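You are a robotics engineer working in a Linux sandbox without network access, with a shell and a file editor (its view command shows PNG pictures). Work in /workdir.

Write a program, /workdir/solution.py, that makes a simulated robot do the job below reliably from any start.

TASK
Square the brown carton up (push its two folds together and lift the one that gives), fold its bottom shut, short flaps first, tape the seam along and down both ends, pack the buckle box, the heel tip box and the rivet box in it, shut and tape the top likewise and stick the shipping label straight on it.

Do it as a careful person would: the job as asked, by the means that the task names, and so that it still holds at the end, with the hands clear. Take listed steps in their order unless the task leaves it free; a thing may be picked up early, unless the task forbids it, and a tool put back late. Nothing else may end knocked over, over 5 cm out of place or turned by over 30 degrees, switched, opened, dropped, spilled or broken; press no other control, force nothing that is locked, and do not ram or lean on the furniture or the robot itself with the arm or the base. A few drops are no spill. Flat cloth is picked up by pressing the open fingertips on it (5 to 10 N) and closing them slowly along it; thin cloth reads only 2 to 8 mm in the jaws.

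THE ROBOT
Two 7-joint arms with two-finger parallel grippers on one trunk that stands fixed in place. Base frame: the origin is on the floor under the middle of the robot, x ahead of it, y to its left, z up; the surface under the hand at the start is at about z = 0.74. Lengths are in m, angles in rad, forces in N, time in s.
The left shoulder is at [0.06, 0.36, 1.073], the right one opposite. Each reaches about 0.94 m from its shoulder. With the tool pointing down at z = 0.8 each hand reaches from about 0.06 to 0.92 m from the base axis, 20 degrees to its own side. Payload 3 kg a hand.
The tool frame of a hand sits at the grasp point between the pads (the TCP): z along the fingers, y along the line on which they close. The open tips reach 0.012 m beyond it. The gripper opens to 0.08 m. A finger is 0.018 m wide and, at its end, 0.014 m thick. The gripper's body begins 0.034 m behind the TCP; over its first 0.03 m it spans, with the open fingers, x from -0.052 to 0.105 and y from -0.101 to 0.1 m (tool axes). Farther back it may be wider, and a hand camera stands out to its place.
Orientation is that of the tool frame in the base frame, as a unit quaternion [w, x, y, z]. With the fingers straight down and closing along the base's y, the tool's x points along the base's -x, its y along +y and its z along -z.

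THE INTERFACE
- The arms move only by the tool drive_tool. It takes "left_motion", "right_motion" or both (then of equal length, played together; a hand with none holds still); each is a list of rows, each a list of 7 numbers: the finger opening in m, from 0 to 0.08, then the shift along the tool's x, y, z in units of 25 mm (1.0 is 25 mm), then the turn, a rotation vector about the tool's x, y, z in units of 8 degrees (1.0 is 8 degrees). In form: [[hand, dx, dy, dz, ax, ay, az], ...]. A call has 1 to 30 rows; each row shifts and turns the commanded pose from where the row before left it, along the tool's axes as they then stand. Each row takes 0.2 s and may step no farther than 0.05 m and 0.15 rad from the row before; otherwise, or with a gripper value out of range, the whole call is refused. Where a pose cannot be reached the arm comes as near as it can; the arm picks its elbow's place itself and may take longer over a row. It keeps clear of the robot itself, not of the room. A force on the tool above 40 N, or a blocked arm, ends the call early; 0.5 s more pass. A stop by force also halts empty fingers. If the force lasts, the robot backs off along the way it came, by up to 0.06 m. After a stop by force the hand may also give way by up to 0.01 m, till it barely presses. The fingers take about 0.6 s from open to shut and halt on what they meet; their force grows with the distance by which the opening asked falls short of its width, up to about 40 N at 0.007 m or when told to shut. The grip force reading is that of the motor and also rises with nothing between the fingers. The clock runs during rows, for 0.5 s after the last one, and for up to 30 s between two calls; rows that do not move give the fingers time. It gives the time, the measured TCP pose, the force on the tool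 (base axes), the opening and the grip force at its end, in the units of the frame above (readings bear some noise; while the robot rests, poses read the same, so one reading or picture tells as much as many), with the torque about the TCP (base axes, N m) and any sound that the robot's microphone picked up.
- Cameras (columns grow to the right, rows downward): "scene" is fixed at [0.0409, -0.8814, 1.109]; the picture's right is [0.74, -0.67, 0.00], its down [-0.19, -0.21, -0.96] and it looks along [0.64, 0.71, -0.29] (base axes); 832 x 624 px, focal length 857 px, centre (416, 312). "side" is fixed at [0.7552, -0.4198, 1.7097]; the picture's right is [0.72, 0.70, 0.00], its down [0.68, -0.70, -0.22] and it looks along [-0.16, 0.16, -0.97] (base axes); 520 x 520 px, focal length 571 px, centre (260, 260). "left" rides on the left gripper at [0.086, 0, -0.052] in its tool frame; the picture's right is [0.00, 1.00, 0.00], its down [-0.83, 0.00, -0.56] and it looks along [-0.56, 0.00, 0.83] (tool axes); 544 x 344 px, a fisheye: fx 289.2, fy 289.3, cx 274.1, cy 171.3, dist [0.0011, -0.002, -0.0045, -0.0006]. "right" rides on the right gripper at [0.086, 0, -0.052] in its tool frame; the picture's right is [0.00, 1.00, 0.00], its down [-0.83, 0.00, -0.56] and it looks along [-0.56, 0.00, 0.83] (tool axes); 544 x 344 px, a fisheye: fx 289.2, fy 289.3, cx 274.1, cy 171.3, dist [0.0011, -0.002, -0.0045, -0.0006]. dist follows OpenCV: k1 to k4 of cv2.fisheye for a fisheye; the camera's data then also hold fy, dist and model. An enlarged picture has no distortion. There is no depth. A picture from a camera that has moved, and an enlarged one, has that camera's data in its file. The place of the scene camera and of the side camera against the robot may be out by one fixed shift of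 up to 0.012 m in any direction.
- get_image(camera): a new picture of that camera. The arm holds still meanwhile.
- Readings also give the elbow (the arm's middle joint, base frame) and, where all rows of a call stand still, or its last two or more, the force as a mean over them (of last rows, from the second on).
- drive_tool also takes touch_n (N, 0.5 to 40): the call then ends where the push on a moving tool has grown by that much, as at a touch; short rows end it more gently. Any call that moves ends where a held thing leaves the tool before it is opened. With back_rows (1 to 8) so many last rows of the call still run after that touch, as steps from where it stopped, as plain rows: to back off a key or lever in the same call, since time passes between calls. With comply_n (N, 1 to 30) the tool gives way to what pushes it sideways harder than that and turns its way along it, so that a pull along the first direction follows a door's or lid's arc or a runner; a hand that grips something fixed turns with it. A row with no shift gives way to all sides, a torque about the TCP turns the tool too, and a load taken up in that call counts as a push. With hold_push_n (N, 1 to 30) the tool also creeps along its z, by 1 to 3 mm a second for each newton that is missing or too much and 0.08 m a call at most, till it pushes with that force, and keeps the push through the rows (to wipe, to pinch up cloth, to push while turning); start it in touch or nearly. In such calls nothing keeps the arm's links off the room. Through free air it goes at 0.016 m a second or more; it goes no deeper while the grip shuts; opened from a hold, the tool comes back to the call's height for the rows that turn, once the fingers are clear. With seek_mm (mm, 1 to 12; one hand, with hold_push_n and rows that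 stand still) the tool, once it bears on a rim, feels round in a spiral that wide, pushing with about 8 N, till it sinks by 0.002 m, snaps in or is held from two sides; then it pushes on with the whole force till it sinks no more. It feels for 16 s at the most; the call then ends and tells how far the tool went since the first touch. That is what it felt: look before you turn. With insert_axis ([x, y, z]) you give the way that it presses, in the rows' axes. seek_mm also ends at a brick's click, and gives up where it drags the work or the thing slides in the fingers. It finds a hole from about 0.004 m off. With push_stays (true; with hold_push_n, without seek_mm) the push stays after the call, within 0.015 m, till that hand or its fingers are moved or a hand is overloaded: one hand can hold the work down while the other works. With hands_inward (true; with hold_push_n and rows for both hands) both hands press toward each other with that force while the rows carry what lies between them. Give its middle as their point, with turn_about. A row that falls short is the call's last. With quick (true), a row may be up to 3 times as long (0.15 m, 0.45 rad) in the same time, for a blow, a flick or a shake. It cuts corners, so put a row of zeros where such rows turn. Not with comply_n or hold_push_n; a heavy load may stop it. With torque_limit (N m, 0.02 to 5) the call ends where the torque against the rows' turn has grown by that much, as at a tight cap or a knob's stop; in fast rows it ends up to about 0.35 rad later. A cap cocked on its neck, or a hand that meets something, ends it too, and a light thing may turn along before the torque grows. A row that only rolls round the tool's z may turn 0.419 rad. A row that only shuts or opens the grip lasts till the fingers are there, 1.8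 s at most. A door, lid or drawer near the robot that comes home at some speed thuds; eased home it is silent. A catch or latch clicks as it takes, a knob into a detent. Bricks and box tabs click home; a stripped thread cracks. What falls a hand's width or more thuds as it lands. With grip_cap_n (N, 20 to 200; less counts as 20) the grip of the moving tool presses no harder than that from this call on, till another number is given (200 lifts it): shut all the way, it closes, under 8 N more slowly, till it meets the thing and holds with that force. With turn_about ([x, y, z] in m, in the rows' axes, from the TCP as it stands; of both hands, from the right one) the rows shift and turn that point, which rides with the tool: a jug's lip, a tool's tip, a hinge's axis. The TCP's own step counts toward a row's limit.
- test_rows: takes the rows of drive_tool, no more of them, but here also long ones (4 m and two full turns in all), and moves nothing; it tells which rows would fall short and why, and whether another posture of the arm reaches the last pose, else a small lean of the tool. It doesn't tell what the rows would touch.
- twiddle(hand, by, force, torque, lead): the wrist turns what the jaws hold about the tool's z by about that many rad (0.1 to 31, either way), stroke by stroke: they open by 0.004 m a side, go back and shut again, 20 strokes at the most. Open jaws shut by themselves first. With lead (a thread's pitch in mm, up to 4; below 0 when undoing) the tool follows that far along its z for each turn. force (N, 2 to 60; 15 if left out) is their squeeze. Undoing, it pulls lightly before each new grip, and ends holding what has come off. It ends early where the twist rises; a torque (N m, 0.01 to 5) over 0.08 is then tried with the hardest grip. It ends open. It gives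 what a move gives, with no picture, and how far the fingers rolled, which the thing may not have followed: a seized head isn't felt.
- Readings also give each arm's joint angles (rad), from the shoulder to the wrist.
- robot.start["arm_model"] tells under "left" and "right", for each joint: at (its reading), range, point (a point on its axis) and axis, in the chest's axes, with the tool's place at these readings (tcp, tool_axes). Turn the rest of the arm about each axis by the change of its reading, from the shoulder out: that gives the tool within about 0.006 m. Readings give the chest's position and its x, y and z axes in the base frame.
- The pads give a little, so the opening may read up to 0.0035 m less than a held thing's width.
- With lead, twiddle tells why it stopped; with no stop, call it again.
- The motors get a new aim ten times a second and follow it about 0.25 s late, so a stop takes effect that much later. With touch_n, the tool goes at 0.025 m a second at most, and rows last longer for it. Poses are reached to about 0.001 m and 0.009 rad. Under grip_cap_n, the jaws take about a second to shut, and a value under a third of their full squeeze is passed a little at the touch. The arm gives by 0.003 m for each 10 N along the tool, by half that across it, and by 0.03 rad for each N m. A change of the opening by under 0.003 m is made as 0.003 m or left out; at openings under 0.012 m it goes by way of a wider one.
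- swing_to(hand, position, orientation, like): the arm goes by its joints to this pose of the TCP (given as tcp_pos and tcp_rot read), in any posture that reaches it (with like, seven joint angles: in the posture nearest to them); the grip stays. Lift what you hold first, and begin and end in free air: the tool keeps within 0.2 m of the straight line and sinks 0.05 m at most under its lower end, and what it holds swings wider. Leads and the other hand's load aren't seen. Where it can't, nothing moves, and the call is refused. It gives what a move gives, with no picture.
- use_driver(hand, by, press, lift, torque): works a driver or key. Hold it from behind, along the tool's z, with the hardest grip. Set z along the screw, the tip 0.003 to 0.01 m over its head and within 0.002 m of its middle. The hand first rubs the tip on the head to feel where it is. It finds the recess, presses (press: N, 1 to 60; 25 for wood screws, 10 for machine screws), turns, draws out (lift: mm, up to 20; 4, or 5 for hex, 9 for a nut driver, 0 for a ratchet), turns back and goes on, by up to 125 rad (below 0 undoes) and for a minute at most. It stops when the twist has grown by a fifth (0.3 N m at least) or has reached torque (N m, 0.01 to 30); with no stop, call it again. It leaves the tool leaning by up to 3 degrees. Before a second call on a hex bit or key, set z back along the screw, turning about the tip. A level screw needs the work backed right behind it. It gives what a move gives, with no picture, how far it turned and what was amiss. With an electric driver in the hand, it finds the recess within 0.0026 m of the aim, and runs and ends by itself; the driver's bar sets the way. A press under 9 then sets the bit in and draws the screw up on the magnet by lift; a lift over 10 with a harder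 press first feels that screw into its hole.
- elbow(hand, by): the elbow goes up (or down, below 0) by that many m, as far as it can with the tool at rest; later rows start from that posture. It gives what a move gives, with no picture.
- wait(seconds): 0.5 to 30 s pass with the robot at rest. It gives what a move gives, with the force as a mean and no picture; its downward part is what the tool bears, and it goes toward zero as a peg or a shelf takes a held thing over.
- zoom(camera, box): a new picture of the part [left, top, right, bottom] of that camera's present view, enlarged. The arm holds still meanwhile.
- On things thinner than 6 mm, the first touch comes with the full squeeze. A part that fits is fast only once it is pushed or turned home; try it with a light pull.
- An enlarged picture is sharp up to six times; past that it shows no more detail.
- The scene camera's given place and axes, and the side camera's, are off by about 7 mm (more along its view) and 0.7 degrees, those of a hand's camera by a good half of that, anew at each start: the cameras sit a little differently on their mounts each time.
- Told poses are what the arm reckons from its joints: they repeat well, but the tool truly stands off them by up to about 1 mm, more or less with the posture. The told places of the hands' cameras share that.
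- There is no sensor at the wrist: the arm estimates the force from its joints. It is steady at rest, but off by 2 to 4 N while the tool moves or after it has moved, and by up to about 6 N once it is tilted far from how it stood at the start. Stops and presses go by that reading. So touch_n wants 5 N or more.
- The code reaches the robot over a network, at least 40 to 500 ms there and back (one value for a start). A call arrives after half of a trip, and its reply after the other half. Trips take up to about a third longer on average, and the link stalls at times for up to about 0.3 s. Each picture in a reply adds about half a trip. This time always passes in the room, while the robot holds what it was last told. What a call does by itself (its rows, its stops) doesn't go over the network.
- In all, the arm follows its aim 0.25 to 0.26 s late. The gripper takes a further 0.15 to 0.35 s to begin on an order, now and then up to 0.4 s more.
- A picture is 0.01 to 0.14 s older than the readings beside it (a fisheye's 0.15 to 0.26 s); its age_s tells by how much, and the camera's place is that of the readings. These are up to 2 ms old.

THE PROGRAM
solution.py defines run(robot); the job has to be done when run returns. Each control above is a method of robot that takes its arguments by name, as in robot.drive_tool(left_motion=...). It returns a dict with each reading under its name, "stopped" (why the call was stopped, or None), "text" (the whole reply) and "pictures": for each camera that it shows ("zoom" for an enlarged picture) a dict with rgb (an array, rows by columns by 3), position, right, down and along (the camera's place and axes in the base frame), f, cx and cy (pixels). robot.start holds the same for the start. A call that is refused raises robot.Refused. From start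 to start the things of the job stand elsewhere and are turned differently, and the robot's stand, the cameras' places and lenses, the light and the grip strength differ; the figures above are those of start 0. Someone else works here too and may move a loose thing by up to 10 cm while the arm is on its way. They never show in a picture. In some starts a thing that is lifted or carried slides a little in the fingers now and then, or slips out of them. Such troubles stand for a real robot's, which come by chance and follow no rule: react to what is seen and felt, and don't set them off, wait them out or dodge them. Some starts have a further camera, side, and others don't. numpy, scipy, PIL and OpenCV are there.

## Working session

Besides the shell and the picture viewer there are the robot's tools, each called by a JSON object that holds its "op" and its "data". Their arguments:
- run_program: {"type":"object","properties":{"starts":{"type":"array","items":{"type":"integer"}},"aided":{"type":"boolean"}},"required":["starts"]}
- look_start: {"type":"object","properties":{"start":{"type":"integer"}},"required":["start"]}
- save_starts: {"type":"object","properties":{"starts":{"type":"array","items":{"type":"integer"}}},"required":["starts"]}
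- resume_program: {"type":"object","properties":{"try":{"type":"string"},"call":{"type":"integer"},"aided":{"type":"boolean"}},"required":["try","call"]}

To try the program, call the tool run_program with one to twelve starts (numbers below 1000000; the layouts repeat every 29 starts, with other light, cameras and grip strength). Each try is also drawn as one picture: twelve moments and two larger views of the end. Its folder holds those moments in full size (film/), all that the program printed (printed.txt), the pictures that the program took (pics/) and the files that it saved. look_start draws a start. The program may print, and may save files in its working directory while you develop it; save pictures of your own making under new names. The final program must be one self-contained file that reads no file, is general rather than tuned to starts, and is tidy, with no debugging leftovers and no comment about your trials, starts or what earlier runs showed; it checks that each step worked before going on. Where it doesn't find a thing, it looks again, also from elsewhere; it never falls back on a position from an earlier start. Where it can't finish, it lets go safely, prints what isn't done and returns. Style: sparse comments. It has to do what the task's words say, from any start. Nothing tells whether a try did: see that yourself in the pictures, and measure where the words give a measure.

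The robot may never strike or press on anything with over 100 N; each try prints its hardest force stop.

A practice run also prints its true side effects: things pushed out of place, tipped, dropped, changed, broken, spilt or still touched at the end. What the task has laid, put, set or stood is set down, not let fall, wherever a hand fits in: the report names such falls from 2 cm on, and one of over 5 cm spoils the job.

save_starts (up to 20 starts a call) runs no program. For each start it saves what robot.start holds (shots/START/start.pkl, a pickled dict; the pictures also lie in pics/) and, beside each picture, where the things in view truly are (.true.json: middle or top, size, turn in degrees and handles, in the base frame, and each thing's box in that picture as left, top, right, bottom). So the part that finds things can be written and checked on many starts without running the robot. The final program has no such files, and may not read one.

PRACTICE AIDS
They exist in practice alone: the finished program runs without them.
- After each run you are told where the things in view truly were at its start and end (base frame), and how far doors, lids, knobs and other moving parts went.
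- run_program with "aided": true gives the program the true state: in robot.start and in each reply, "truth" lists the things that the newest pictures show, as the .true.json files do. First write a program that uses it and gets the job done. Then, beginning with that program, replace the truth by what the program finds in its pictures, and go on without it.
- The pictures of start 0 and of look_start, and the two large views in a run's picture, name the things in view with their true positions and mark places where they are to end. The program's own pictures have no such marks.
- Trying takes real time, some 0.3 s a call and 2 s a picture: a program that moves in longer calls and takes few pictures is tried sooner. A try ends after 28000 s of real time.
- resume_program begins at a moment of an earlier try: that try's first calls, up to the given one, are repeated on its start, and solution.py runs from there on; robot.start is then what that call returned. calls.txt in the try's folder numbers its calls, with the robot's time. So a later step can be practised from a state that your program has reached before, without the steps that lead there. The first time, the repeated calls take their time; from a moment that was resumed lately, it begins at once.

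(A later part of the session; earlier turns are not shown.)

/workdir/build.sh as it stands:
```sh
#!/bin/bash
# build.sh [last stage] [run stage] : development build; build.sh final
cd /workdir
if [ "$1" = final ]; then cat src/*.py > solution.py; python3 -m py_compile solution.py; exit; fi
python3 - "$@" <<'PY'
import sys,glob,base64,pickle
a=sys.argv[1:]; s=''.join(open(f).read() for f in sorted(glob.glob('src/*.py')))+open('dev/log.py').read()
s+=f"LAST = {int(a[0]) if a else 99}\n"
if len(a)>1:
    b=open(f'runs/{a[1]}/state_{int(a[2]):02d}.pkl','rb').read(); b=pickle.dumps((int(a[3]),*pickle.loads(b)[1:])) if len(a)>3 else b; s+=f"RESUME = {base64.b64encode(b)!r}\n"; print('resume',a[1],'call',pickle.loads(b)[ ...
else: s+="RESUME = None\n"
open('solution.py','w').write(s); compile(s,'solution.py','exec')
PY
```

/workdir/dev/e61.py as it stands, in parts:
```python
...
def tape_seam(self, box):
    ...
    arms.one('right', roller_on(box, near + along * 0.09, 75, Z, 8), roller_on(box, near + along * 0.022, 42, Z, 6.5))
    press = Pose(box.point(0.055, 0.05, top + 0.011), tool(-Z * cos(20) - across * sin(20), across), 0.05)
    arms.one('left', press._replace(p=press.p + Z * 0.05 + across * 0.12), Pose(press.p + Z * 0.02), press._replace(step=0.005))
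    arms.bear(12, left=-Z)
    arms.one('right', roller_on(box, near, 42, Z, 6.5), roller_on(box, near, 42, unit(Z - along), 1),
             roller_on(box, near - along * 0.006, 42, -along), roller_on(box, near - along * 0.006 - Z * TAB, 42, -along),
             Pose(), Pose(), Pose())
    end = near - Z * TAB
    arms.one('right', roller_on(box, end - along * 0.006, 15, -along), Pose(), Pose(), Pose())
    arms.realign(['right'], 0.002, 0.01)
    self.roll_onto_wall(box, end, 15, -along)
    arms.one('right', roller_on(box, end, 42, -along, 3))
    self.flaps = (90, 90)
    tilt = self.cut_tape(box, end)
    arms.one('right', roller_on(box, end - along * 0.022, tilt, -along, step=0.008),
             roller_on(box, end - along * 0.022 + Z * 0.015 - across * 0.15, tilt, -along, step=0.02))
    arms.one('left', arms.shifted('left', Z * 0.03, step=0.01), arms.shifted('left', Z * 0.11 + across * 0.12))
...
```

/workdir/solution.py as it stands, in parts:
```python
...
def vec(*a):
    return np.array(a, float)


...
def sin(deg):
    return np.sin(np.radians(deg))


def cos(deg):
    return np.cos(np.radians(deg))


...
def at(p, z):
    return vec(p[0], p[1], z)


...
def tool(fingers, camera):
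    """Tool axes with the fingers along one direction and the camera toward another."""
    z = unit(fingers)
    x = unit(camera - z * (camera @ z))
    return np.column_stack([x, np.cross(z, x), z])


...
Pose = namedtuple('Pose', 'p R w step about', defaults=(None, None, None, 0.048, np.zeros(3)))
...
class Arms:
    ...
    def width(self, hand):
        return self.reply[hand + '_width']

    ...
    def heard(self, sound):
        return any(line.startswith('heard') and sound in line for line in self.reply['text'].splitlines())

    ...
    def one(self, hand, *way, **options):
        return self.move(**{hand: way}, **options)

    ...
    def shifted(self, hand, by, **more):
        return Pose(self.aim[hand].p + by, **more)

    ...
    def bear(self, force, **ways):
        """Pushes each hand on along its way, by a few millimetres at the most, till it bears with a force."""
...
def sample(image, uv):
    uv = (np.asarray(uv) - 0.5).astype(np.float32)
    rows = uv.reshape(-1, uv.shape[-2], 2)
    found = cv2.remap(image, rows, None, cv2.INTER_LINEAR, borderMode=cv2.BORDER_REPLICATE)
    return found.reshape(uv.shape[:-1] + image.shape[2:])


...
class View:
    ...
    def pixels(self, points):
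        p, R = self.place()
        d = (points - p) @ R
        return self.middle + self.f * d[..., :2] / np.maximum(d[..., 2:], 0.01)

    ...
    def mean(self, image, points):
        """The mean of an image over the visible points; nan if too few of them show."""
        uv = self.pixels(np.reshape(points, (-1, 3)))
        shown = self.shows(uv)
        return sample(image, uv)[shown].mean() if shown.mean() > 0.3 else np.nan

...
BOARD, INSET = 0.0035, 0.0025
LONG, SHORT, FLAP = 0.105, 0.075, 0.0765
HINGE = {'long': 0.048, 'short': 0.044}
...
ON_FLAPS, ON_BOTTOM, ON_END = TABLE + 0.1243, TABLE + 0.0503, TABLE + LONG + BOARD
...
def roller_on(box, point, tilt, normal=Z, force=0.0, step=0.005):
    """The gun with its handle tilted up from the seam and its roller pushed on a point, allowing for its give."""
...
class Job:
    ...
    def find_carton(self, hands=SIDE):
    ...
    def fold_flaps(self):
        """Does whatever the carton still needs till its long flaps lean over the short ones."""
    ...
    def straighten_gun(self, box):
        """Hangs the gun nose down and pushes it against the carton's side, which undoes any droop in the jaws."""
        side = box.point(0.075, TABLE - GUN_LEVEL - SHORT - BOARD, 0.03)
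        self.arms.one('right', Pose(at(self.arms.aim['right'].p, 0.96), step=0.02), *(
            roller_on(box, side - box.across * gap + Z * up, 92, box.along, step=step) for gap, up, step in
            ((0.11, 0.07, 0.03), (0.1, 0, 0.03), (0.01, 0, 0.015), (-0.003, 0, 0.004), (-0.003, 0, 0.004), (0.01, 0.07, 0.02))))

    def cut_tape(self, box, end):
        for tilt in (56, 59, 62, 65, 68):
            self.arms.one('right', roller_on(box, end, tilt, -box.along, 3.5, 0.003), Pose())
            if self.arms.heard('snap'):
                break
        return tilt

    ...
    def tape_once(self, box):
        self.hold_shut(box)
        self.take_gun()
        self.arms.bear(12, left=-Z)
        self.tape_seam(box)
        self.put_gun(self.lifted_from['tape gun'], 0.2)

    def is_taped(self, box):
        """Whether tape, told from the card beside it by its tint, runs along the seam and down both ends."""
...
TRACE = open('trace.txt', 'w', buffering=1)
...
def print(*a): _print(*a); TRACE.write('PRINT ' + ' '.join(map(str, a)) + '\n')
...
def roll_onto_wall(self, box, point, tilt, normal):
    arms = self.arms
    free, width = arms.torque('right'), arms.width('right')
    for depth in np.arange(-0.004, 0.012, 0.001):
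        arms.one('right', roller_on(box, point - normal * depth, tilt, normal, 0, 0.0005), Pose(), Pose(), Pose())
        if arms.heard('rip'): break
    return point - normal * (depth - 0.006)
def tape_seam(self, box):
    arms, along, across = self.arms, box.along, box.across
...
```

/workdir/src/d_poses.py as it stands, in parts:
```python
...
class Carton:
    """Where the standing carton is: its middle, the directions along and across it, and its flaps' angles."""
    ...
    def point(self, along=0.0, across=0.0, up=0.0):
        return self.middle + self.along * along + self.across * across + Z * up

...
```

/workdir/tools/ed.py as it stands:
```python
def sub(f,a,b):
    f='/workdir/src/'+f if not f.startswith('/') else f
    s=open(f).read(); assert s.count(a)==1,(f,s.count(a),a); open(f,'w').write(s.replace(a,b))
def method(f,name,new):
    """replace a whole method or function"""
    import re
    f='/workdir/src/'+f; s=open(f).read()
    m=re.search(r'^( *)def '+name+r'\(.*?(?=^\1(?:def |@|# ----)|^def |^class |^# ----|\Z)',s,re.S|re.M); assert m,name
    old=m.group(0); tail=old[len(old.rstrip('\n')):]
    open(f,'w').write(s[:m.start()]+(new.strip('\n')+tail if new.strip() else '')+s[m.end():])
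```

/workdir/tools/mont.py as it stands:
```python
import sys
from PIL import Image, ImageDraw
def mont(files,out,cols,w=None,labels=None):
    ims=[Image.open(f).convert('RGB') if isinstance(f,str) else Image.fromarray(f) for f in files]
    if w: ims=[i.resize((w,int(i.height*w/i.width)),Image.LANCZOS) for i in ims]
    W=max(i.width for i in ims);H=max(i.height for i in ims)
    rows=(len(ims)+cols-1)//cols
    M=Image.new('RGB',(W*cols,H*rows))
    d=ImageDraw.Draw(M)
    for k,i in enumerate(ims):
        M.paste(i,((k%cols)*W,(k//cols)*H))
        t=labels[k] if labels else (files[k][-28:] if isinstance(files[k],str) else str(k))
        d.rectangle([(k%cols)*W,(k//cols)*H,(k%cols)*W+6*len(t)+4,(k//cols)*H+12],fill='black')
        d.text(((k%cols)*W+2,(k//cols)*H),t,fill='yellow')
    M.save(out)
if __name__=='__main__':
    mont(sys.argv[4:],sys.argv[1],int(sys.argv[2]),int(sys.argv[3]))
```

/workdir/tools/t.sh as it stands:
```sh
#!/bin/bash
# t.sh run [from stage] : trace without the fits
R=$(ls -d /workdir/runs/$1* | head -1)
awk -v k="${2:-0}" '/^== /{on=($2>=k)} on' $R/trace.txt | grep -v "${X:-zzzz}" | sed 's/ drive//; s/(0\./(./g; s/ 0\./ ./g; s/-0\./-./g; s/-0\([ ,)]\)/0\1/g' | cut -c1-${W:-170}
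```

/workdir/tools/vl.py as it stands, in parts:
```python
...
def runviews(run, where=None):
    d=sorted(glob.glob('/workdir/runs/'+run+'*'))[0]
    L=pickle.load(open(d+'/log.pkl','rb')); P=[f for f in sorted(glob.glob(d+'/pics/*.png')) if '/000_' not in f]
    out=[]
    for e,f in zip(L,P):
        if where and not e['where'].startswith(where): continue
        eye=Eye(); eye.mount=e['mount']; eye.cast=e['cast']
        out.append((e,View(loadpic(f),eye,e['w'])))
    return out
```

```bash
cd /workdir; sed -i 's/, 15, -along)/, 25, -along)/g' dev/e61.py; ./build.sh 4 060_start5 4; cat dev/e61.py >> solution.py; cat > tools/tabs.py <<'E'
exec(open('/workdir/tools/vl.py').read()); exec(open('/workdir/src/d_poses.py').read())
import re
rows=[]
for run in [r for a in sys.argv[1:] for r in sorted(glob.glob(f'/workdir/runs/{a}_*'))]:
    r=os.path.basename(run)
    try: V=runviews(r,('is_taped',))
    except Exception as ex: print(r,ex); continue
    tr=open(run+'/trace.txt').read().split('\n'); boxes=[]
    for i,l in enumerate(tr):
        if l.startswith('== '): stage=l.split()[1]
        if 'fit fit_carton' in l: last=l
        if 'is_taped ->' in l:
            v=[float(x) for x in re.findall(r'-?\d+\.\d+',last)][:8]; boxes.append((Carton(np.array(v),ON_FLAPS if stage=='4' else ON_BOTTOM),l.split()[-1]))
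    for (box,res),k in zip(boxes,range(0,len(V),2)):
        top = HINGE['long'] + BOARD / 2; ims=[]; s=''
        for (e,view),end in zip(V[k:k+2],(-1,1)):
            p=box.point(end*(LONG+BOARD),0,top)
            u,d=np.meshgrid(np.linspace(-0.075,0.075,150),np.linspace(-0.005,0.085,90))
            pts=p+box.across*u[...,None]-Z*d[...,None]
            im=sample(view.rgb,view.pixels(pts)); im=im*(130/im.mean()); ims.append(im.clip(0,255).astype(np.uint8))
            def tint(point,aside):
                patch = [point + box.across * (aside + u) + Z * v for u in (-0.003, 0, 0.003) for v in (-0.003, 0, 0.003)]
                return vec(view.mean(view.warm, patch), view.mean(view.sunny, patch))
            s+=' | '+' '.join('%.0f'%(100*min(np.abs(tint(p-Z*dn,0.011*sd)-tint(p-Z*dn,0.045*sd)).sum() for sd in (-1,1))) for dn in (0.014,0.022,0.03,0.038))
        print(len(rows),r,res,s); rows.append(np.hstack(ims))
while len(rows)%4: rows.append(rows[0]*0)
Image.fromarray(np.vstack([np.hstack(rows[i:i+4]) for i in range(0,len(rows),4)])).save('/workdir/v/a.png')
E
```

```text
resume 060_start5 call 109
```

{"op": "resume_program", "data": {"try": "060_start5", "call": 109, "aided": true}}

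```text
start 5: the program ran to its end; ended at 421 s after 70 calls; force stops 0; side effects: none; picture: runs/062_start5/film.png
truly, at the start (base frame, m): brown carton middle [0.56, -0.158, 0.742], turned -97.0 degrees; buckle box middle [0.579, 0.123, 0.766], turned -172.0 degrees; brown carton inside top [0.518, -0.153, 0.818], turned -97.0 degrees; heel tip box middle [0.567, 0.21, 0.767], turned -172.0 degrees; rivet box middle [0.556, 0.294, 0.764], turned -172.0 degrees; shipping label middle [0.728, 0.115, 0.815], turned -101.0 degrees; brown carton back top flap middle [0.627, -0.317, 0.751], turned to 0.0 degrees (shut 90.0, open 0.0); brown carton back wall middle [0.542, -0.306, 0.751], turned to 178.0 degrees (shut 90.0, open 0.0); brown carton front top flap middle [0.646, -0.168, 0.742], turned to 0.0 degrees (shut 90.0, open 0.0); brown carton left top flap middle [0.646, -0.138, 0.748], turned to 0.0 degrees (shut 90.0, open 0.0); brown carton left wall middle [0.564, -0.128, 0.748], turned to 2.0 degrees (shut 90.0, open 0.0); brown carton back bottom flap middle [0.456, -0.296, 0.751], turned to 0.0 degrees (shut 90.0, open 0.0); order board middle [0.577, 0.209, 0.744], turned 98.0 degrees; brown carton front bottom flap middle [0.474, -0.147, 0.742], turned to 0.0 degrees (shut 90.0, open 0.0); brown carton left bottom flap middle [0.482, -0.118, 0.748], turned to 0.0 degrees (shut 90.0, open 0.0); label feeder middle [0.765, 0.108, 0.777], turned -101.0 degrees
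truly, at the end (base frame, m): brown carton middle [0.575, -0.253, 0.864], turned 1.0 degrees; buckle box middle [0.579, 0.123, 0.766], turned -172.0 degrees; brown carton inside top [0.573, -0.176, 0.906], turned 1.0 degrees; heel tip box middle [0.567, 0.21, 0.767], turned -172.0 degrees; rivet box middle [0.556, 0.294, 0.764], turned -172.0 degrees; shipping label middle [0.728, 0.115, 0.815], turned -101.0 degrees; brown carton left bottom flap middle [0.505, -0.178, 0.908], turned to 89.9 degrees (shut 90.0, open 0.0); brown carton back bottom flap middle [0.573, -0.138, 0.912], turned to 90.2 degrees (shut 90.0, open 0.0); brown carton right bottom flap middle [0.642, -0.175, 0.908], turned to 89.9 degrees (shut 90.0, open 0.0); brown carton left wall middle [0.466, -0.179, 0.864], turned to 89.7 degrees (shut 90.0, open 0.0); brown carton front bottom flap middle [0.574, -0.215, 0.912], turned to 90.1 degrees (shut 90.0, open 0.0); brown carton right wall middle [0.68, -0.174, 0.864], turned to 89.7 degrees (shut 90.0, open 0.0); brown carton back wall middle [0.572, -0.1, 0.864], turned to 90.3 degrees (shut 90.0, open 0.0); carton leaflet middle [0.946, -0.263, 0.873], turned -96.0 degrees; brown carton left top flap middle [0.466, -0.179, 0.782], turned to 0.0 degrees (shut 90.0, open 0.0); brown carton right top flap middle [0.68, -0.174, 0.782], turned to 0.0 degrees (shut 90.0, open 0.0)
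truly, parts that move: brown carton back top flap turns from 90 (shut) to 0 (open) degrees: 0 at the start, 0 to 1.2 on the way, 1.2 at the end; brown carton back wall turns from 90 (shut) to 0 (open) degrees: 178 at the start, 90.3 to 178 on the way, 90.3 at the end; brown carton front top flap turns from 90 (shut) to 0 (open) degrees: 0 at the start, 0 to 1.3 on the way, 1.3 at the end; brown carton left top flap turns from 90 (shut) to 0 (open) degrees: 0 at the start, 0 to 0 on the way, 0 at the end; brown carton left wall turns from 90 (shut) to 0 (open) degrees: 2 at the start, 2 to 89.7 on the way, 89.7 at the end; brown carton back bottom flap turns from 90 (shut) to 0 (open) degrees: 0 at the start, 0 to 90.3 on the way, 90.2 at the end; brown carton front bottom flap turns from 90 (shut) to 0 (open) degrees: 0 at the start, 0 to 90.3 on the way, 90.1 at the end; brown carton left bottom flap turns from 90 (shut) to 0 (open) degrees: 0 at the start, 0 to 90 on the way, 89.9 at the end
```

```bash
cd /workdir; X='rise:' W=400 tools/t.sh 062_start5 4 | sed -n 39,66p | sed 's/ L([^)]*) F([^)]*) w[0-9.]*//; s/ t90.*T:[0-9,]*//'; python3 tools/tabs.py 062
```

```text
147 353s roll_onto_wall:1592 R(.292 -.174 .969) F(-2 -1 -3) w22.0 T-.14 G26 C(.573 -.254 .864) y1
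148 355s roll_onto_wall:1592 R(.292 -.174 .969) F(-1 0 -4) w22.0 T-.04 G26 C(.573 -.254 .864) y1
149 357s roll_onto_wall:1592 R(.293 -.174 .969) F(-2 -1 -4) w22.0 T-.14 G26 C(.573 -.254 .864) y1
150 359s roll_onto_wall:1592 R(.293 -.173 .969) F(-1 -1 -4) w22.0 T-.06 G26 C(.573 -.254 .864) y1
151 361s roll_onto_wall:1592 R(.293 -.173 .969) F(-1 0 -3) w22.0 T0.00 G26 C(.573 -.254 .864) y1
152 363s roll_onto_wall:1592 R(.294 -.173 .969) F(-2 0 -3) w22.0 T0.01 G26 C(.573 -.254 .864) y1
153 365s roll_onto_wall:1592 R(.295 -.173 .970) F(-1 -1 -4) w22.0 T0.03 G26 C(.573 -.254 .864) y1
154 366s roll_onto_wall:1592 R(.296 -.173 .969) F(-1 -1 -4) w22.0 T0.08 G26 C(.573 -.254 .864) y1
155 368s roll_onto_wall:1592 R(.298 -.173 .969) F(-2 0 -4) w22.0 T0.01 G26 C(.573 -.254 .864) y1
156 370s roll_onto_wall:1592 R(.298 -.173 .969) F(-3 -1 -4) w22.0 T0.11 G26 C(.573 -.254 .864) y1
157 372s roll_onto_wall:1592 R(.299 -.173 .969) F(-4 0 -4) w22.0 T0.19 G25 C(.574 -.254 .864) y1
158 374s roll_onto_wall:1592 R(.300 -.173 .969) F(-5 -1 -3) w22.0 T0.22 G26 C(.574 -.254 .864) y1
159 376s roll_onto_wall:1592 R(.301 -.173 .969) F(-6 0 -4) w22.0 T0.29 G26 C(.574 -.254 .864) y1
160 377s roll_onto_wall:1592 R(.301 -.173 .969) F(-6 0 -4) w22.0 T0.31 G26 C(.575 -.254 .864) y1
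161 379s roll_onto_wall:1592 R(.302 -.173 .969) F(-6 -1 -4) w22.0 T0.52 G26 C(.575 -.254 .864) y1
162 381s roll_onto_wall:1592 R(.304 -.173 .968) F(-7 -2 -4) w22.4 T0.52 G26 C(.575 -.253 .864) y1
163 383s roll_onto_wall:1592 R(.304 -.173 .969) F(-7 -2 -4) w22.4 T0.48 G26 C(.575 -.253 .864) y1
164 386s tape_seam:1625 R(.338 -.173 1.012) F(-2 1 -4) w22.4 T-.13 G26 C(.575 -.253 .864) y1
165 390s cut_tape:1275 R(.380 -.173 1.036) F(-5 -1 -3) w22.4 T0.27 G26 C(.575 -.253 .864) y1 SOUND heard: snap
166 393s tape_seam:1628 R(.352 -.323 1.048) F(-1 0 -4) w22.4 T-.21 G26 C(.575 -.253 .864) y1
167 396s tape_seam:1630 C(.575 -.253 .864) y1
168 399s tape_seam:1631 R(.463 -.422 1.123) F(-1 0 -4) w22.2 T-.15 G26 C(.575 -.253 .864) y1
169 404s put_gun:835 R(.560 -.533 .789) F(0 0 -4) w22.0 T0.28 G26 C(.575 -.253 .864) y1
170 406s put_gun:836 R(.560 -.534 .771) F(0 2 3) w22.0 T0.08 G26 C(.575 -.253 .864) y1
171 408s put_gun:837 R(.559 -.534 .771) F(0 1 0) w60.1 T-.05 G0 C(.575 -.253 .864) y1
174 415s find_carton:1147 R(.524 -.304 1.118) F(0 0 -1) w80.1 C(.575 -.253 .864) y1
   fit fit_carton (.5741 -.1764) (1.5 89.8 84.1 82.8 84.1 82.7) m0.94
177 420s is_taped:1326 R(.760 -.301 1.143) F(0 0 0) w80.1 C(.575 -.253 .864) y1
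0 062_start5 False  | 0 1 2 2 | nan nan nan 1
```

View /workdir/v/a.png

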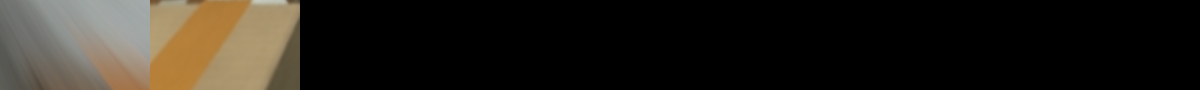

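```bash
cd /workdir; ls runs/062_start5/pics/*.png | wc -l; ls runs/062_start5/pics/*.png | head -20; python3 - <<'E'
exec(open('/workdir/tools/ed.py').read())
sub('/workdir/tools/vl.py',"""    out=[]
    for e,f in zip(L,P):""","""    out=[]; P=P[len(P)-len(L):]
    for e,f in zip(L,P):""")
E
python3 tools/tabs.py 062
```

```text
9
runs/062_start5/pics/140_right.png
runs/062_start5/pics/142_left.png
runs/062_start5/pics/143_right.png
runs/062_start5/pics/147_right.png
runs/062_start5/pics/150_right.png
runs/062_start5/pics/215_left.png
runs/062_start5/pics/216_right.png
runs/062_start5/pics/218_left.png
runs/062_start5/pics/219_right.png
0 062_start5 False  | 2 1 2 1 | 0 0 1 11
```

View /workdir/v/a.png

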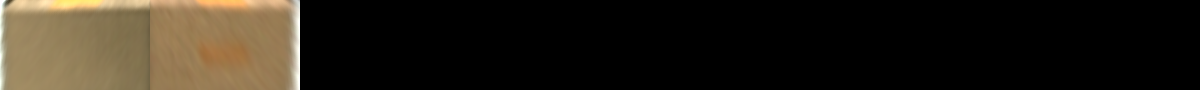

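```bash
cd /workdir; cat > dev/e63.py <<'E'
def tape_seam(self, box):
    arms, along, across = self.arms, box.along, box.across
    top = HINGE['long'] + BOARD / 2
    near = box.point(-LONG - BOARD, 0, top)
    self.straighten_gun(box)
    arms.one('left', arms.shifted('left', Z * 0.03, step=0.01), arms.shifted('left', Z * 0.08 + across * 0.2))
    arms.one('right', roller_on(box, near + along * 0.1 + Z * 0.08, 70, Z, step=0.03), roller_on(box, near - along * 0.01 + Z * 0.04, 42, -along, step=0.03))
    press = Pose(box.point(0.055, 0.05, top + 0.011), tool(-Z * cos(20) - across * sin(20), across), 0.05)
    arms.one('left', press._replace(p=press.p + Z * 0.05 + across * 0.12), Pose(press.p + Z * 0.02), press._replace(step=0.005))
    arms.bear(12, left=-Z)
    for tilt, skew, aside, down in ((42, 0, 0, 0.02), (42, 4, -0.04, 0.02), (42, -4, 0.0, 0.055), (27, 0, -0.04, 0.06), (27, 4, 0.04, 0.06)):
        TRACE.write(f'-- {tilt} {skew}\n')
        b = Carton(vec(*box.middle[:2], box.yaw + skew, 90, 90, 90, 90, 90), self.level)
        point = near + across * aside - Z * down
        arms.one('right', roller_on(b, point - along * 0.012, tilt, -along, step=0.02), roller_on(b, point - along * 0.005, tilt, -along), Pose(), Pose(), Pose())
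        w = arms.width('right')
        for depth in np.arange(-0.003, 0.014, 0.001):
            arms.one('right', roller_on(b, point + along * depth, tilt, -along, 0, 0.0005), Pose(), Pose())
            if arms.heard('rip') or arms.width('right') > w + 0.0003: break
        if not arms.heard('rip'):
            arms.one('right', roller_on(b, point + along * depth - Z * 0.008, tilt, -along, 0, 0.002), Pose(), Pose())
        self.cut_tape(box, point)
        arms.one('right', roller_on(box, point - along * 0.022, 56, -along, step=0.008))
    arms.one('right', roller_on(box, point - along * 0.022 + Z * 0.015 - across * 0.19, 56, -along, step=0.02))
    arms.one('left', arms.shifted('left', Z * 0.03, step=0.01), arms.shifted('left', Z * 0.11 + across * 0.12))
    arms.one('right', roller_on(box, near + along * 0.05 + Z * 0.02 - across * 0.25, 62, step=0.025))
def tape_shut(self):
    box = self.fold_flaps(); self.tape_once(box); self.is_taped(self.find_carton())
Job.tape_seam = tape_seam; Job.tape_shut = tape_shut
E
./build.sh 4 060_start5 4; cat dev/e63.py >> solution.py
cat > tools/r.sh <<'E'
#!/bin/bash
# r.sh run stage : right-hand readings only
X='rise:' W=400 /workdir/tools/t.sh $1 $2 | sed 's/ L([^)]*) F([^)]*) w[0-9.]*//; s/ t90.*T:[0-9,]*//; s/ G[0-9]*//; s/SOUND heard://; s/^\([0-9]*\) [0-9]*s \([a-z_]\{1,6\}\)[a-z_]*:[0-9]*/\1 \2/'
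E
chmod +x tools/r.sh
```

```text
resume 060_start5 call 109
```

{"op": "resume_program", "data": {"try": "060_start5", "call": 109, "aided": true}}

```text
start 5: the program ran to its end; ended at 546 s after 147 calls; force stops 0; side effects: none; picture: runs/063_start5/film.png
truly, at the start (base frame, m): brown carton middle [0.56, -0.158, 0.742], turned -97.0 degrees; buckle box middle [0.579, 0.123, 0.766], turned -172.0 degrees; brown carton inside top [0.518, -0.153, 0.818], turned -97.0 degrees; heel tip box middle [0.567, 0.21, 0.767], turned -172.0 degrees; rivet box middle [0.556, 0.294, 0.764], turned -172.0 degrees; shipping label middle [0.728, 0.115, 0.815], turned -101.0 degrees; brown carton back top flap middle [0.627, -0.317, 0.751], turned to 0.0 degrees (shut 90.0, open 0.0); brown carton back wall middle [0.542, -0.306, 0.751], turned to 178.0 degrees (shut 90.0, open 0.0); brown carton front top flap middle [0.646, -0.168, 0.742], turned to 0.0 degrees (shut 90.0, open 0.0); brown carton left top flap middle [0.646, -0.138, 0.748], turned to 0.0 degrees (shut 90.0, open 0.0); brown carton left wall middle [0.564, -0.128, 0.748], turned to 2.0 degrees (shut 90.0, open 0.0); brown carton back bottom flap middle [0.456, -0.296, 0.751], turned to 0.0 degrees (shut 90.0, open 0.0); order board middle [0.577, 0.209, 0.744], turned 98.0 degrees; brown carton front bottom flap middle [0.474, -0.147, 0.742], turned to 0.0 degrees (shut 90.0, open 0.0); brown carton left bottom flap middle [0.482, -0.118, 0.748], turned to 0.0 degrees (shut 90.0, open 0.0); label feeder middle [0.765, 0.108, 0.777], turned -101.0 degrees
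truly, at the end (base frame, m): brown carton middle [0.632, -0.258, 0.864], turned 15.0 degrees; buckle box middle [0.579, 0.123, 0.766], turned -172.0 degrees; brown carton inside top [0.612, -0.184, 0.906], turned 15.0 degrees; heel tip box middle [0.567, 0.21, 0.767], turned -172.0 degrees; rivet box middle [0.556, 0.294, 0.764], turned -172.0 degrees; shipping label middle [0.728, 0.115, 0.815], turned -101.0 degrees; brown carton front bottom flap middle [0.624, -0.229, 0.935], turned to 52.4 degrees (shut 90.0, open 0.0); brown carton right bottom flap middle [0.678, -0.166, 0.91], turned to 87.1 degrees (shut 90.0, open 0.0); brown carton left bottom flap middle [0.545, -0.202, 0.91], turned to 87.1 degrees (shut 90.0, open 0.0); brown carton back bottom flap middle [0.6, -0.139, 0.935], turned to 52.3 degrees (shut 90.0, open 0.0); brown carton right wall middle [0.715, -0.156, 0.864], turned to 89.9 degrees (shut 90.0, open 0.0); brown carton left wall middle [0.509, -0.212, 0.864], turned to 89.9 degrees (shut 90.0, open 0.0); brown carton back wall middle [0.592, -0.11, 0.864], turned to 90.1 degrees (shut 90.0, open 0.0); carton leaflet middle [0.946, -0.263, 0.873], turned -96.0 degrees; brown carton right top flap middle [0.715, -0.156, 0.782], turned to -0.0 degrees (shut 90.0, open 0.0); brown carton left top flap middle [0.509, -0.212, 0.782], turned to 0.0 degrees (shut 90.0, open 0.0)
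truly, parts that move: brown carton back top flap turns from 90 (shut) to 0 (open) degrees: 0 at the start, 0 to 7.8 on the way, 1.2 at the end; brown carton back wall turns from 90 (shut) to 0 (open) degrees: 178 at the start, 87.6 to 178 on the way, 90.1 at the end; brown carton front top flap turns from 90 (shut) to 0 (open) degrees: 0 at the start, 0 to 1.5 on the way, 1 at the end; brown carton left top flap turns from 90 (shut) to 0 (open) degrees: 0 at the start, 0 to 0 on the way, 0 at the end; brown carton left wall turns from 90 (shut) to 0 (open) degrees: 2 at the start, 2 to 92.4 on the way, 89.9 at the end; brown carton back bottom flap turns from 90 (shut) to 0 (open) degrees: 0 at the start, 0 to 90.3 on the way, 52.3 at the end; brown carton front bottom flap turns from 90 (shut) to 0 (open) degrees: 0 at the start, 0 to 90.3 on the way, 52.4 at the end; brown carton left bottom flap turns from 90 (shut) to 0 (open) degrees: 0 at the start, 0 to 90 on the way, 87.1 at the end
```

```bash
cd /workdir; tools/r.sh 063_start5 4 | sed -n '/^-- /,$p' | awk '/^--/{printf "\n%s:", $0; next} /tape_s|cut_ta/{f=""; for(i=1;i<=NF;i++){if($i~/^F\(/)f=substr($i,3); if($i~/^T/)t=substr($i,2); if($i~/^w2/)w=substr($i,4)}; printf " %s%s/%s%s%s%s", ($2=="cut_ta"?"c":""), f, t, (w==".0"?"":"w" w), (/rip/?"*":""), (/snap/?"!":"")} /PRINT/{print}'; echo; python3 tools/tabs.py 063
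```

```text
-- 42 0: -4/0.01 -4/0.16 -4/0.37 -5/0.34 -6/0.39 -5/0.35 -6/0.28w.2 -5/0.35w.4 -4/0.24w.4 c-4/0.36w.4 c-5/0.12w.7 c-6/0.31w.7 c-6/0.41w.7 c-4/0.24w.9 0/-.12w.7
-- 42 4: -2/-.07w.7 -2/0.00w.7 -2/-.01w.7 -2/-.12w.7 -2/-.19w.7 -2/-.13w.7 -2/-.17w.7 -3/-.06w.7 -5/0.17w.7 -5/0.28w.7 -5/0.30w.7 -4/0.43w.9 -4/0.40w.9 -4/0.46w.9 -4/0.50w.1 -2/0.11w.9 c-1/-.08w.9 c-2/0.02w.9 c-2/-.17w.9 c-5/0.09w.9 c-6/0.33w.9 0/-.18w.4
-- 42 -4: -2/-.09w.4 -2/-.07w.4 -2/-.10w.4 -2/-.15w.4 -2/-.13w.4 -2/-.05w.4 -2/-.04w.4 -3/-.03w.4 -3/-.15w.4 -2/-.06w.4 -2/-.05w.4 -2/-.13w.4 -2/0.00w.4 -4/0.16w.4 -4/0.37w.4 -5/0.47w.4 -5/0.41w.4 -4/0.46w.7 -5/0.34w.7 c-7/0.35w.7 c-6/0.24w.7 c-5/0.02w.7 c-6/0.18w.7 c-5/0.22w.7 0/-.18
-- 27 0: -1/-.05 -1/0.07 -1/-.02 -1/0.09 -1/-.03 -1/-.14 -1/0.00 -1/-.05 -1/-.02 -1/-.11 -1/-.07 -1/-.08 -1/0.03 0/-.05 -1/-.01 -1/-.07 -2/-.06 -2/-.09 -2/-.02 c-2/-.20 c0/-.14 c-1/-.12 c-1/-.04 c-4/0.00 c-3/-.02 -1/-.15
-- 27 4: -2/-.09 -1/-.20 0/-.09 0/-.08 0/-.10 0/-.02 -1/0.03 -1/0.03 -1/-.03 -1/-.08 -1/-.05 -1/0.04 -2/-.08 -2/-.03 -2/-.01 -2/-.16 -2/-.07 -2/-.01 -1/-.03 c-1/-.10 c-2/-.13 c-2/-.13 c-2/-.16 c-2/-.01 c-7/0.12 -1/-.08 -1/-.11 -1/-.06 -1/-.14
0 063_start5 False  | 0 0 1 1 | 0 1 1 2
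```

View /workdir/v/a.png

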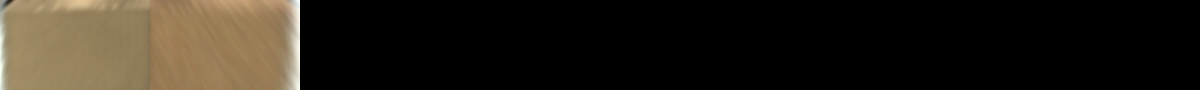

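```bash
cd /workdir; python3 - <<'E'
exec(open('/workdir/tools/ed.py').read())
f='/workdir/dev/e63.py'
sub(f,"press = Pose(box.point(0.055, 0.05, top + 0.011), tool(-Z * cos(20) - across * sin(20), across), 0.05)","press = Pose(box.point(0.055, 0.0, top + 0.008), tool(-Z, along), 0.06)")
sub(f,"press._replace(p=press.p + Z * 0.05 + across * 0.12), Pose(press.p + Z * 0.02), press._replace(step=0.005))\n    arms.bear(12","press._replace(p=press.p + Z * 0.08), Pose(press.p + Z * 0.04), press._replace(step=0.004))\n    arms.bear(18")
sub(f,"((42, 0, 0, 0.02), (42, 4, -0.04, 0.02), (42, -4, 0.0, 0.055), (27, 0, -0.04, 0.06), (27, 4, 0.04, 0.06))","((27, 0, 0, 0.06), (27, 4, -0.04, 0.06), (27, -4, 0.04, 0.06), (42, 4, 0, 0.02), (42, -4, -0.03, 0.02))")
E
./build.sh 4 060_start5 4; cat dev/e63.py >> solution.py
cat > /tmp/aw.sh <<'E'
cd /workdir; tools/r.sh $1 4 | sed -n '/^-- /,$p' | awk '/^--/{printf "\n%s:", $0; next} /tape_s|cut_ta/{f=""; for(i=1;i<=NF;i++){if($i~/^F\(/)f=substr($i,3); if($i~/^T/)t=substr($i,2); if($i~/^w2/)w=substr($i,4); if($i~/^C/)c=substr($i,3)}; printf " %s%s/%s%s%s%s%s", ($2=="cut_ta"?"c":""), f, t, (w==".0"?"":"w" w), (c!=pc?"[" c "]":""), (/rip/?"*":""), (/snap/?"!":""); pc=c} /PRINT/{print}'; echo
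E
```

```text
resume 060_start5 call 109
```

{"op": "resume_program", "data": {"try": "060_start5", "call": 109, "aided": true}}

```text
start 5: the program ran to its end; ended at 301 s after 23 calls; force stops 0; side effects: ct carton front bottom is still touched; ct gun is still touched; picture: runs/064_start5/film.png
truly, at the start (base frame, m): brown carton middle [0.56, -0.158, 0.742], turned -97.0 degrees; buckle box middle [0.579, 0.123, 0.766], turned -172.0 degrees; brown carton inside top [0.518, -0.153, 0.818], turned -97.0 degrees; heel tip box middle [0.567, 0.21, 0.767], turned -172.0 degrees; rivet box middle [0.556, 0.294, 0.764], turned -172.0 degrees; shipping label middle [0.728, 0.115, 0.815], turned -101.0 degrees; brown carton back top flap middle [0.627, -0.317, 0.751], turned to 0.0 degrees (shut 90.0, open 0.0); brown carton back wall middle [0.542, -0.306, 0.751], turned to 178.0 degrees (shut 90.0, open 0.0); brown carton front top flap middle [0.646, -0.168, 0.742], turned to 0.0 degrees (shut 90.0, open 0.0); brown carton left top flap middle [0.646, -0.138, 0.748], turned to 0.0 degrees (shut 90.0, open 0.0); brown carton left wall middle [0.564, -0.128, 0.748], turned to 2.0 degrees (shut 90.0, open 0.0); brown carton back bottom flap middle [0.456, -0.296, 0.751], turned to 0.0 degrees (shut 90.0, open 0.0); order board middle [0.577, 0.209, 0.744], turned 98.0 degrees; brown carton front bottom flap middle [0.474, -0.147, 0.742], turned to 0.0 degrees (shut 90.0, open 0.0); brown carton left bottom flap middle [0.482, -0.118, 0.748], turned to 0.0 degrees (shut 90.0, open 0.0); label feeder middle [0.765, 0.108, 0.777], turned -101.0 degrees
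truly, at the end (base frame, m): brown carton middle [0.558, -0.194, 0.864], turned -10.0 degrees; buckle box middle [0.579, 0.123, 0.766], turned -172.0 degrees; brown carton inside top [0.571, -0.119, 0.906], turned -10.0 degrees; heel tip box middle [0.567, 0.21, 0.767], turned -172.0 degrees; rivet box middle [0.556, 0.294, 0.764], turned -172.0 degrees; shipping label middle [0.728, 0.115, 0.815], turned -101.0 degrees; brown carton right bottom flap middle [0.639, -0.13, 0.91], turned to 87.7 degrees (shut 90.0, open 0.0); brown carton front bottom flap middle [0.564, -0.161, 0.931], turned to 61.1 degrees (shut 90.0, open 0.0); red tape gun middle [0.358, -0.174, 1.051], turned -1.0 degrees; brown carton back bottom flap middle [0.58, -0.073, 0.935], turned to 52.4 degrees (shut 90.0, open 0.0); brown carton left bottom flap middle [0.504, -0.107, 0.91], turned to 87.9 degrees (shut 90.0, open 0.0); brown carton back wall middle [0.585, -0.043, 0.864], turned to 90.2 degrees (shut 90.0, open 0.0); brown carton right top flap middle [0.677, -0.137, 0.782], turned to 0.0 degrees (shut 90.0, open 0.0); brown carton left wall middle [0.466, -0.1, 0.864], turned to 89.8 degrees (shut 90.0, open 0.0); brown carton back top flap middle [0.585, -0.044, 0.778], turned to 1.5 degrees (shut 90.0, open 0.0); brown carton left top flap middle [0.466, -0.1, 0.782], turned to 0.0 degrees (shut 90.0, open 0.0)
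truly, parts that move: brown carton back top flap turns from 90 (shut) to 0 (open) degrees: 0 at the start, 0 to 1.5 on the way, 1.5 at the end; brown carton back wall turns from 90 (shut) to 0 (open) degrees: 178 at the start, 90.2 to 178 on the way, 90.2 at the end; brown carton front top flap turns from 90 (shut) to 0 (open) degrees: 0 at the start, 0 to 1.1 on the way, 0.1 at the end; brown carton left top flap turns from 90 (shut) to 0 (open) degrees: 0 at the start, 0 to 0 on the way, 0 at the end; brown carton left wall turns from 90 (shut) to 0 (open) degrees: 2 at the start, 2 to 89.8 on the way, 89.8 at the end; brown carton back bottom flap turns from 90 (shut) to 0 (open) degrees: 0 at the start, 0 to 90.3 on the way, 52.4 at the end; brown carton front bottom flap turns from 90 (shut) to 0 (open) degrees: 0 at the start, 0 to 90.3 on the way, 61.1 at the end; brown carton left bottom flap turns from 90 (shut) to 0 (open) degrees: 0 at the start, 0 to 90 on the way, 87.9 at the end
FAILED 4 tape_shut: Short('an arm fell short') at tape_shut:1615 tape_once:1319 tape_seam:1602 one:206 move:174 play:195
```

```bash
cd /workdir; bash /tmp/aw.sh 064_start5; python3 tools/tabs.py 064
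```

```text
-- 27 0: -2/0.00[.558] /0.00PRINT FAILED 4 tape_shut: Short('an arm fell short') at tape_shut:1615 tape_once:1319 tape_seam:1602 one:206 move:174 play:195
Traceback (most recent call last):
  File "/workdir/tools/tabs.py", line 27, in <module>
    Image.fromarray(np.vstack([np.hstack(rows[i:i+4]) for i in range(0,len(rows),4)])).save('/workdir/v/a.png')
                    ~~~~~~~~~^^^^^^^^^^^^^^^^^^^^^^^^^^^^^^^^^^^^^^^^^^^^^^^^^^^^^^^^
ValueError: need at least one array to concatenate
```

```bash
cd /workdir; python3 - <<'E'
s=open('/workdir/dev/e63.py').read().split('\n')
s=[l for i,l in enumerate(s) if not (i<11 and ("arms.one('left'" in l or 'press = ' in l or 'straighten' in l))]
s='\n'.join(s).replace("    arms.one('right', roller_on(box, near + along * 0.1 + Z * 0.08, 70, Z, step=0.03), roller_on(box, near - along * 0.01 + Z * 0.04, 42, -along, step=0.03))",
"    arms.one('right', Pose(at(arms.aim['right'].p, 0.96), step=0.02), roller_on(box, near - across * 0.2 + Z * 0.02, 50, -along, step=0.03), roller_on(box, near - across * 0.12 - along * 0.01 - Z * 0.05, 42, -along, step=0.03), roller_on(box, near - along * 0.01 - Z * 0.05, 42, -along, step=0.03))")
s=s.replace('(27,','(28,').replace('point - along * 0.012, tilt','point - along * 0.008, tilt')
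s+='''
_b = on_both_long_flaps
def on_both_long_flaps(box, angle, press=0.0):
    p = _b(box, angle, press); return p._replace(p=p.p + box.along * 0.11)
'''
open('/workdir/dev/e63.py','w').write(s); print(s[:900])
E
./build.sh 4 060_start5 4; cat dev/e63.py >> solution.py
```

```text
def tape_seam(self, box):
    arms, along, across = self.arms, box.along, box.across
    top = HINGE['long'] + BOARD / 2
    near = box.point(-LONG - BOARD, 0, top)
    arms.one('right', Pose(at(arms.aim['right'].p, 0.96), step=0.02), roller_on(box, near - across * 0.2 + Z * 0.02, 50, -along, step=0.03), roller_on(box, near - across * 0.12 - along * 0.01 - Z * 0.05, 42, -along, step=0.03), roller_on(box, near - along * 0.01 - Z * 0.05, 42, -along, step=0.03))
    arms.bear(18, left=-Z)
    for tilt, skew, aside, down in ((28, 0, 0, 0.06), (28, 4, -0.04, 0.06), (28, -4, 0.04, 0.06), (42, 4, 0, 0.02), (42, -4, -0.03, 0.02)):
        TRACE.write(f'-- {tilt} {skew}\n')
        b = Carton(vec(*box.middle[:2], box.yaw + skew, 90, 90, 90, 90, 90), self.level)
        point = near + across * aside - Z * down
        arms.one('right', roller_on(b, point - along * 0.008, tilt, -along, step=0.02), 
resume 060_start5 call 109
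```

{"op": "resume_program", "data": {"try": "060_start5", "call": 109, "aided": true}}

```text
start 5: the program ran to its end; ended at 326 s after 40 calls; force stops 0; side effects: ct carton back bottom is still touched; ct carton front bottom is still touched; ct gun is still touched; picture: runs/065_start5/film.png
truly, at the start (base frame, m): brown carton middle [0.56, -0.158, 0.742], turned -97.0 degrees; buckle box middle [0.579, 0.123, 0.766], turned -172.0 degrees; brown carton inside top [0.518, -0.153, 0.818], turned -97.0 degrees; heel tip box middle [0.567, 0.21, 0.767], turned -172.0 degrees; rivet box middle [0.556, 0.294, 0.764], turned -172.0 degrees; shipping label middle [0.728, 0.115, 0.815], turned -101.0 degrees; brown carton back top flap middle [0.627, -0.317, 0.751], turned to 0.0 degrees (shut 90.0, open 0.0); brown carton back wall middle [0.542, -0.306, 0.751], turned to 178.0 degrees (shut 90.0, open 0.0); brown carton front top flap middle [0.646, -0.168, 0.742], turned to 0.0 degrees (shut 90.0, open 0.0); brown carton left top flap middle [0.646, -0.138, 0.748], turned to 0.0 degrees (shut 90.0, open 0.0); brown carton left wall middle [0.564, -0.128, 0.748], turned to 2.0 degrees (shut 90.0, open 0.0); brown carton back bottom flap middle [0.456, -0.296, 0.751], turned to 0.0 degrees (shut 90.0, open 0.0); order board middle [0.577, 0.209, 0.744], turned 98.0 degrees; brown carton front bottom flap middle [0.474, -0.147, 0.742], turned to 0.0 degrees (shut 90.0, open 0.0); brown carton left bottom flap middle [0.482, -0.118, 0.748], turned to 0.0 degrees (shut 90.0, open 0.0); label feeder middle [0.765, 0.108, 0.777], turned -101.0 degrees
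truly, at the end (base frame, m): brown carton middle [0.571, -0.253, 0.864], turned 0.0 degrees; buckle box middle [0.579, 0.123, 0.766], turned -172.0 degrees; brown carton inside top [0.571, -0.176, 0.906], turned 0.0 degrees; heel tip box middle [0.567, 0.21, 0.767], turned -172.0 degrees; rivet box middle [0.556, 0.294, 0.764], turned -172.0 degrees; shipping label middle [0.728, 0.115, 0.815], turned -101.0 degrees; brown carton right bottom flap middle [0.64, -0.176, 0.908], turned to 90.0 degrees (shut 90.0, open 0.0); brown carton back bottom flap middle [0.572, -0.138, 0.912], turned to 90.3 degrees (shut 90.0, open 0.0); brown carton front bottom flap middle [0.571, -0.215, 0.912], turned to 90.3 degrees (shut 90.0, open 0.0); red tape gun middle [0.415, -0.173, 1.004], turned 0.0 degrees; brown carton right wall middle [0.678, -0.176, 0.864], turned to 89.6 degrees (shut 90.0, open 0.0); brown carton back wall middle [0.571, -0.1, 0.864], turned to 90.4 degrees (shut 90.0, open 0.0); brown carton left bottom flap middle [0.503, -0.177, 0.908], turned to 90.0 degrees (shut 90.0, open 0.0); brown carton right top flap middle [0.678, -0.176, 0.782], turned to 0.0 degrees (shut 90.0, open 0.0); brown carton left wall middle [0.465, -0.177, 0.864], turned to 89.6 degrees (shut 90.0, open 0.0); brown carton back top flap middle [0.571, -0.1, 0.778], turned to 0.5 degrees (shut 90.0, open 0.0)
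truly, parts that move: brown carton back top flap turns from 90 (shut) to 0 (open) degrees: 0 at the start, 0 to 0.8 on the way, 0.5 at the end; brown carton back wall turns from 90 (shut) to 0 (open) degrees: 178 at the start, 90.3 to 178 on the way, 90.4 at the end; brown carton front top flap turns from 90 (shut) to 0 (open) degrees: 0 at the start, 0 to 1.2 on the way, 1.2 at the end; brown carton left top flap turns from 90 (shut) to 0 (open) degrees: 0 at the start, 0 to 0 on the way, 0 at the end; brown carton left wall turns from 90 (shut) to 0 (open) degrees: 2 at the start, 2 to 89.7 on the way, 89.6 at the end; brown carton back bottom flap turns from 90 (shut) to 0 (open) degrees: 0 at the start, 0 to 90.3 on the way, 90.3 at the end; brown carton front bottom flap turns from 90 (shut) to 0 (open) degrees: 0 at the start, 0 to 90.3 on the way, 90.3 at the end; brown carton left bottom flap turns from 90 (shut) to 0 (open) degrees: 0 at the start, 0 to 90 on the way, 90 at the end
FAILED 4 tape_shut: Short('an arm fell short') at tape_shut:1611 tape_once:1319 tape_seam:1605 cut_tape:1275 one:206 move:174 play:195
```

```bash
cd /workdir; bash /tmp/aw.sh 065_start5; python3 tools/tabs.py 065
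```

```text
-- 28 0: -1/-.07[.571] -1/0.00 -1/-.06 -1/0.01 -1/0.01 -2/0.08 -2/0.02 -4/0.22 -5/0.29 -5/0.26 -6/0.28 -6/0.38 -7/0.45 -7/0.47w.2 -7/0.45w.4 -5/0.38w.4 c-6/0.07w.4 c-8/0.21w.4 c-10/0.33w.4 c-10/0.34w.4 c-9/0.34w.4 /0.34w.4PRINT FAILED 4 tape_shut: Short('an arm fell short') at tape_shut:1611 tape_once:1319 tape_seam:1605 cut_tape:1275 one:206 move:174 play:195
Traceback (most recent call last):
  File "/workdir/tools/tabs.py", line 27, in <module>
    Image.fromarray(np.vstack([np.hstack(rows[i:i+4]) for i in range(0,len(rows),4)])).save('/workdir/v/a.png')
                    ~~~~~~~~~^^^^^^^^^^^^^^^^^^^^^^^^^^^^^^^^^^^^^^^^^^^^^^^^^^^^^^^^
ValueError: need at least one array to concatenate
```

```bash
cd /workdir; python3 - <<'E'
exec(open('/workdir/tools/ed.py').read())
f='/workdir/dev/e63.py'
sub(f,"((28, 0, 0, 0.06), (28, 4, -0.04, 0.06), (28, -4, 0.04, 0.06), (42, 4, 0, 0.02), (42, -4, -0.03, 0.02))","((28, 0, 0, 0.045), (42, 0, 0, 0.045), (42, 4, 0, 0.045), (42, -4, 0, 0.045), (42, 0, 0, 0.015), (28, 4, 0, 0.045), (42, 0, -0.04, 0.045))")
sub(f,"np.arange(-0.003, 0.014, 0.001)","np.arange(-0.001, 0.02, 0.001)")
sub(f,"        self.cut_tape(box, point)\n","        if arms.heard('rip'):\n            with suppress(Short): self.cut_tape(box, point + along * 0.002)\n")
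sub(f,"point - along * 0.022, 56, -along, step=0.008))\n    arms.one('right', roller_on(box, point - along * 0.022 + Z","point - along * 0.012, 45, -along, step=0.008))\n    arms.one('right', roller_on(box, point - along * 0.022 + Z")
E
./build.sh 4 060_start16 4; cat dev/e63.py >> solution.py; grep -m3 "fit_carton" <(tools/t.sh 060_start16 4) 
```

```text
resume 060_start16 call 109
   fit fit_carton (.5722 -.1722) (.5 89.9 45.5 86.0 38.9 74.5) m0.93
   fit fit_carton (.5748 -.1782) (1.4 89.9 80.8 83.6 83.3 79.4) m0.84
   fit fit_carton (.5747 -.1787) (1.4 89.8 80.6 86.1 83.4 81.1) m0.89
```

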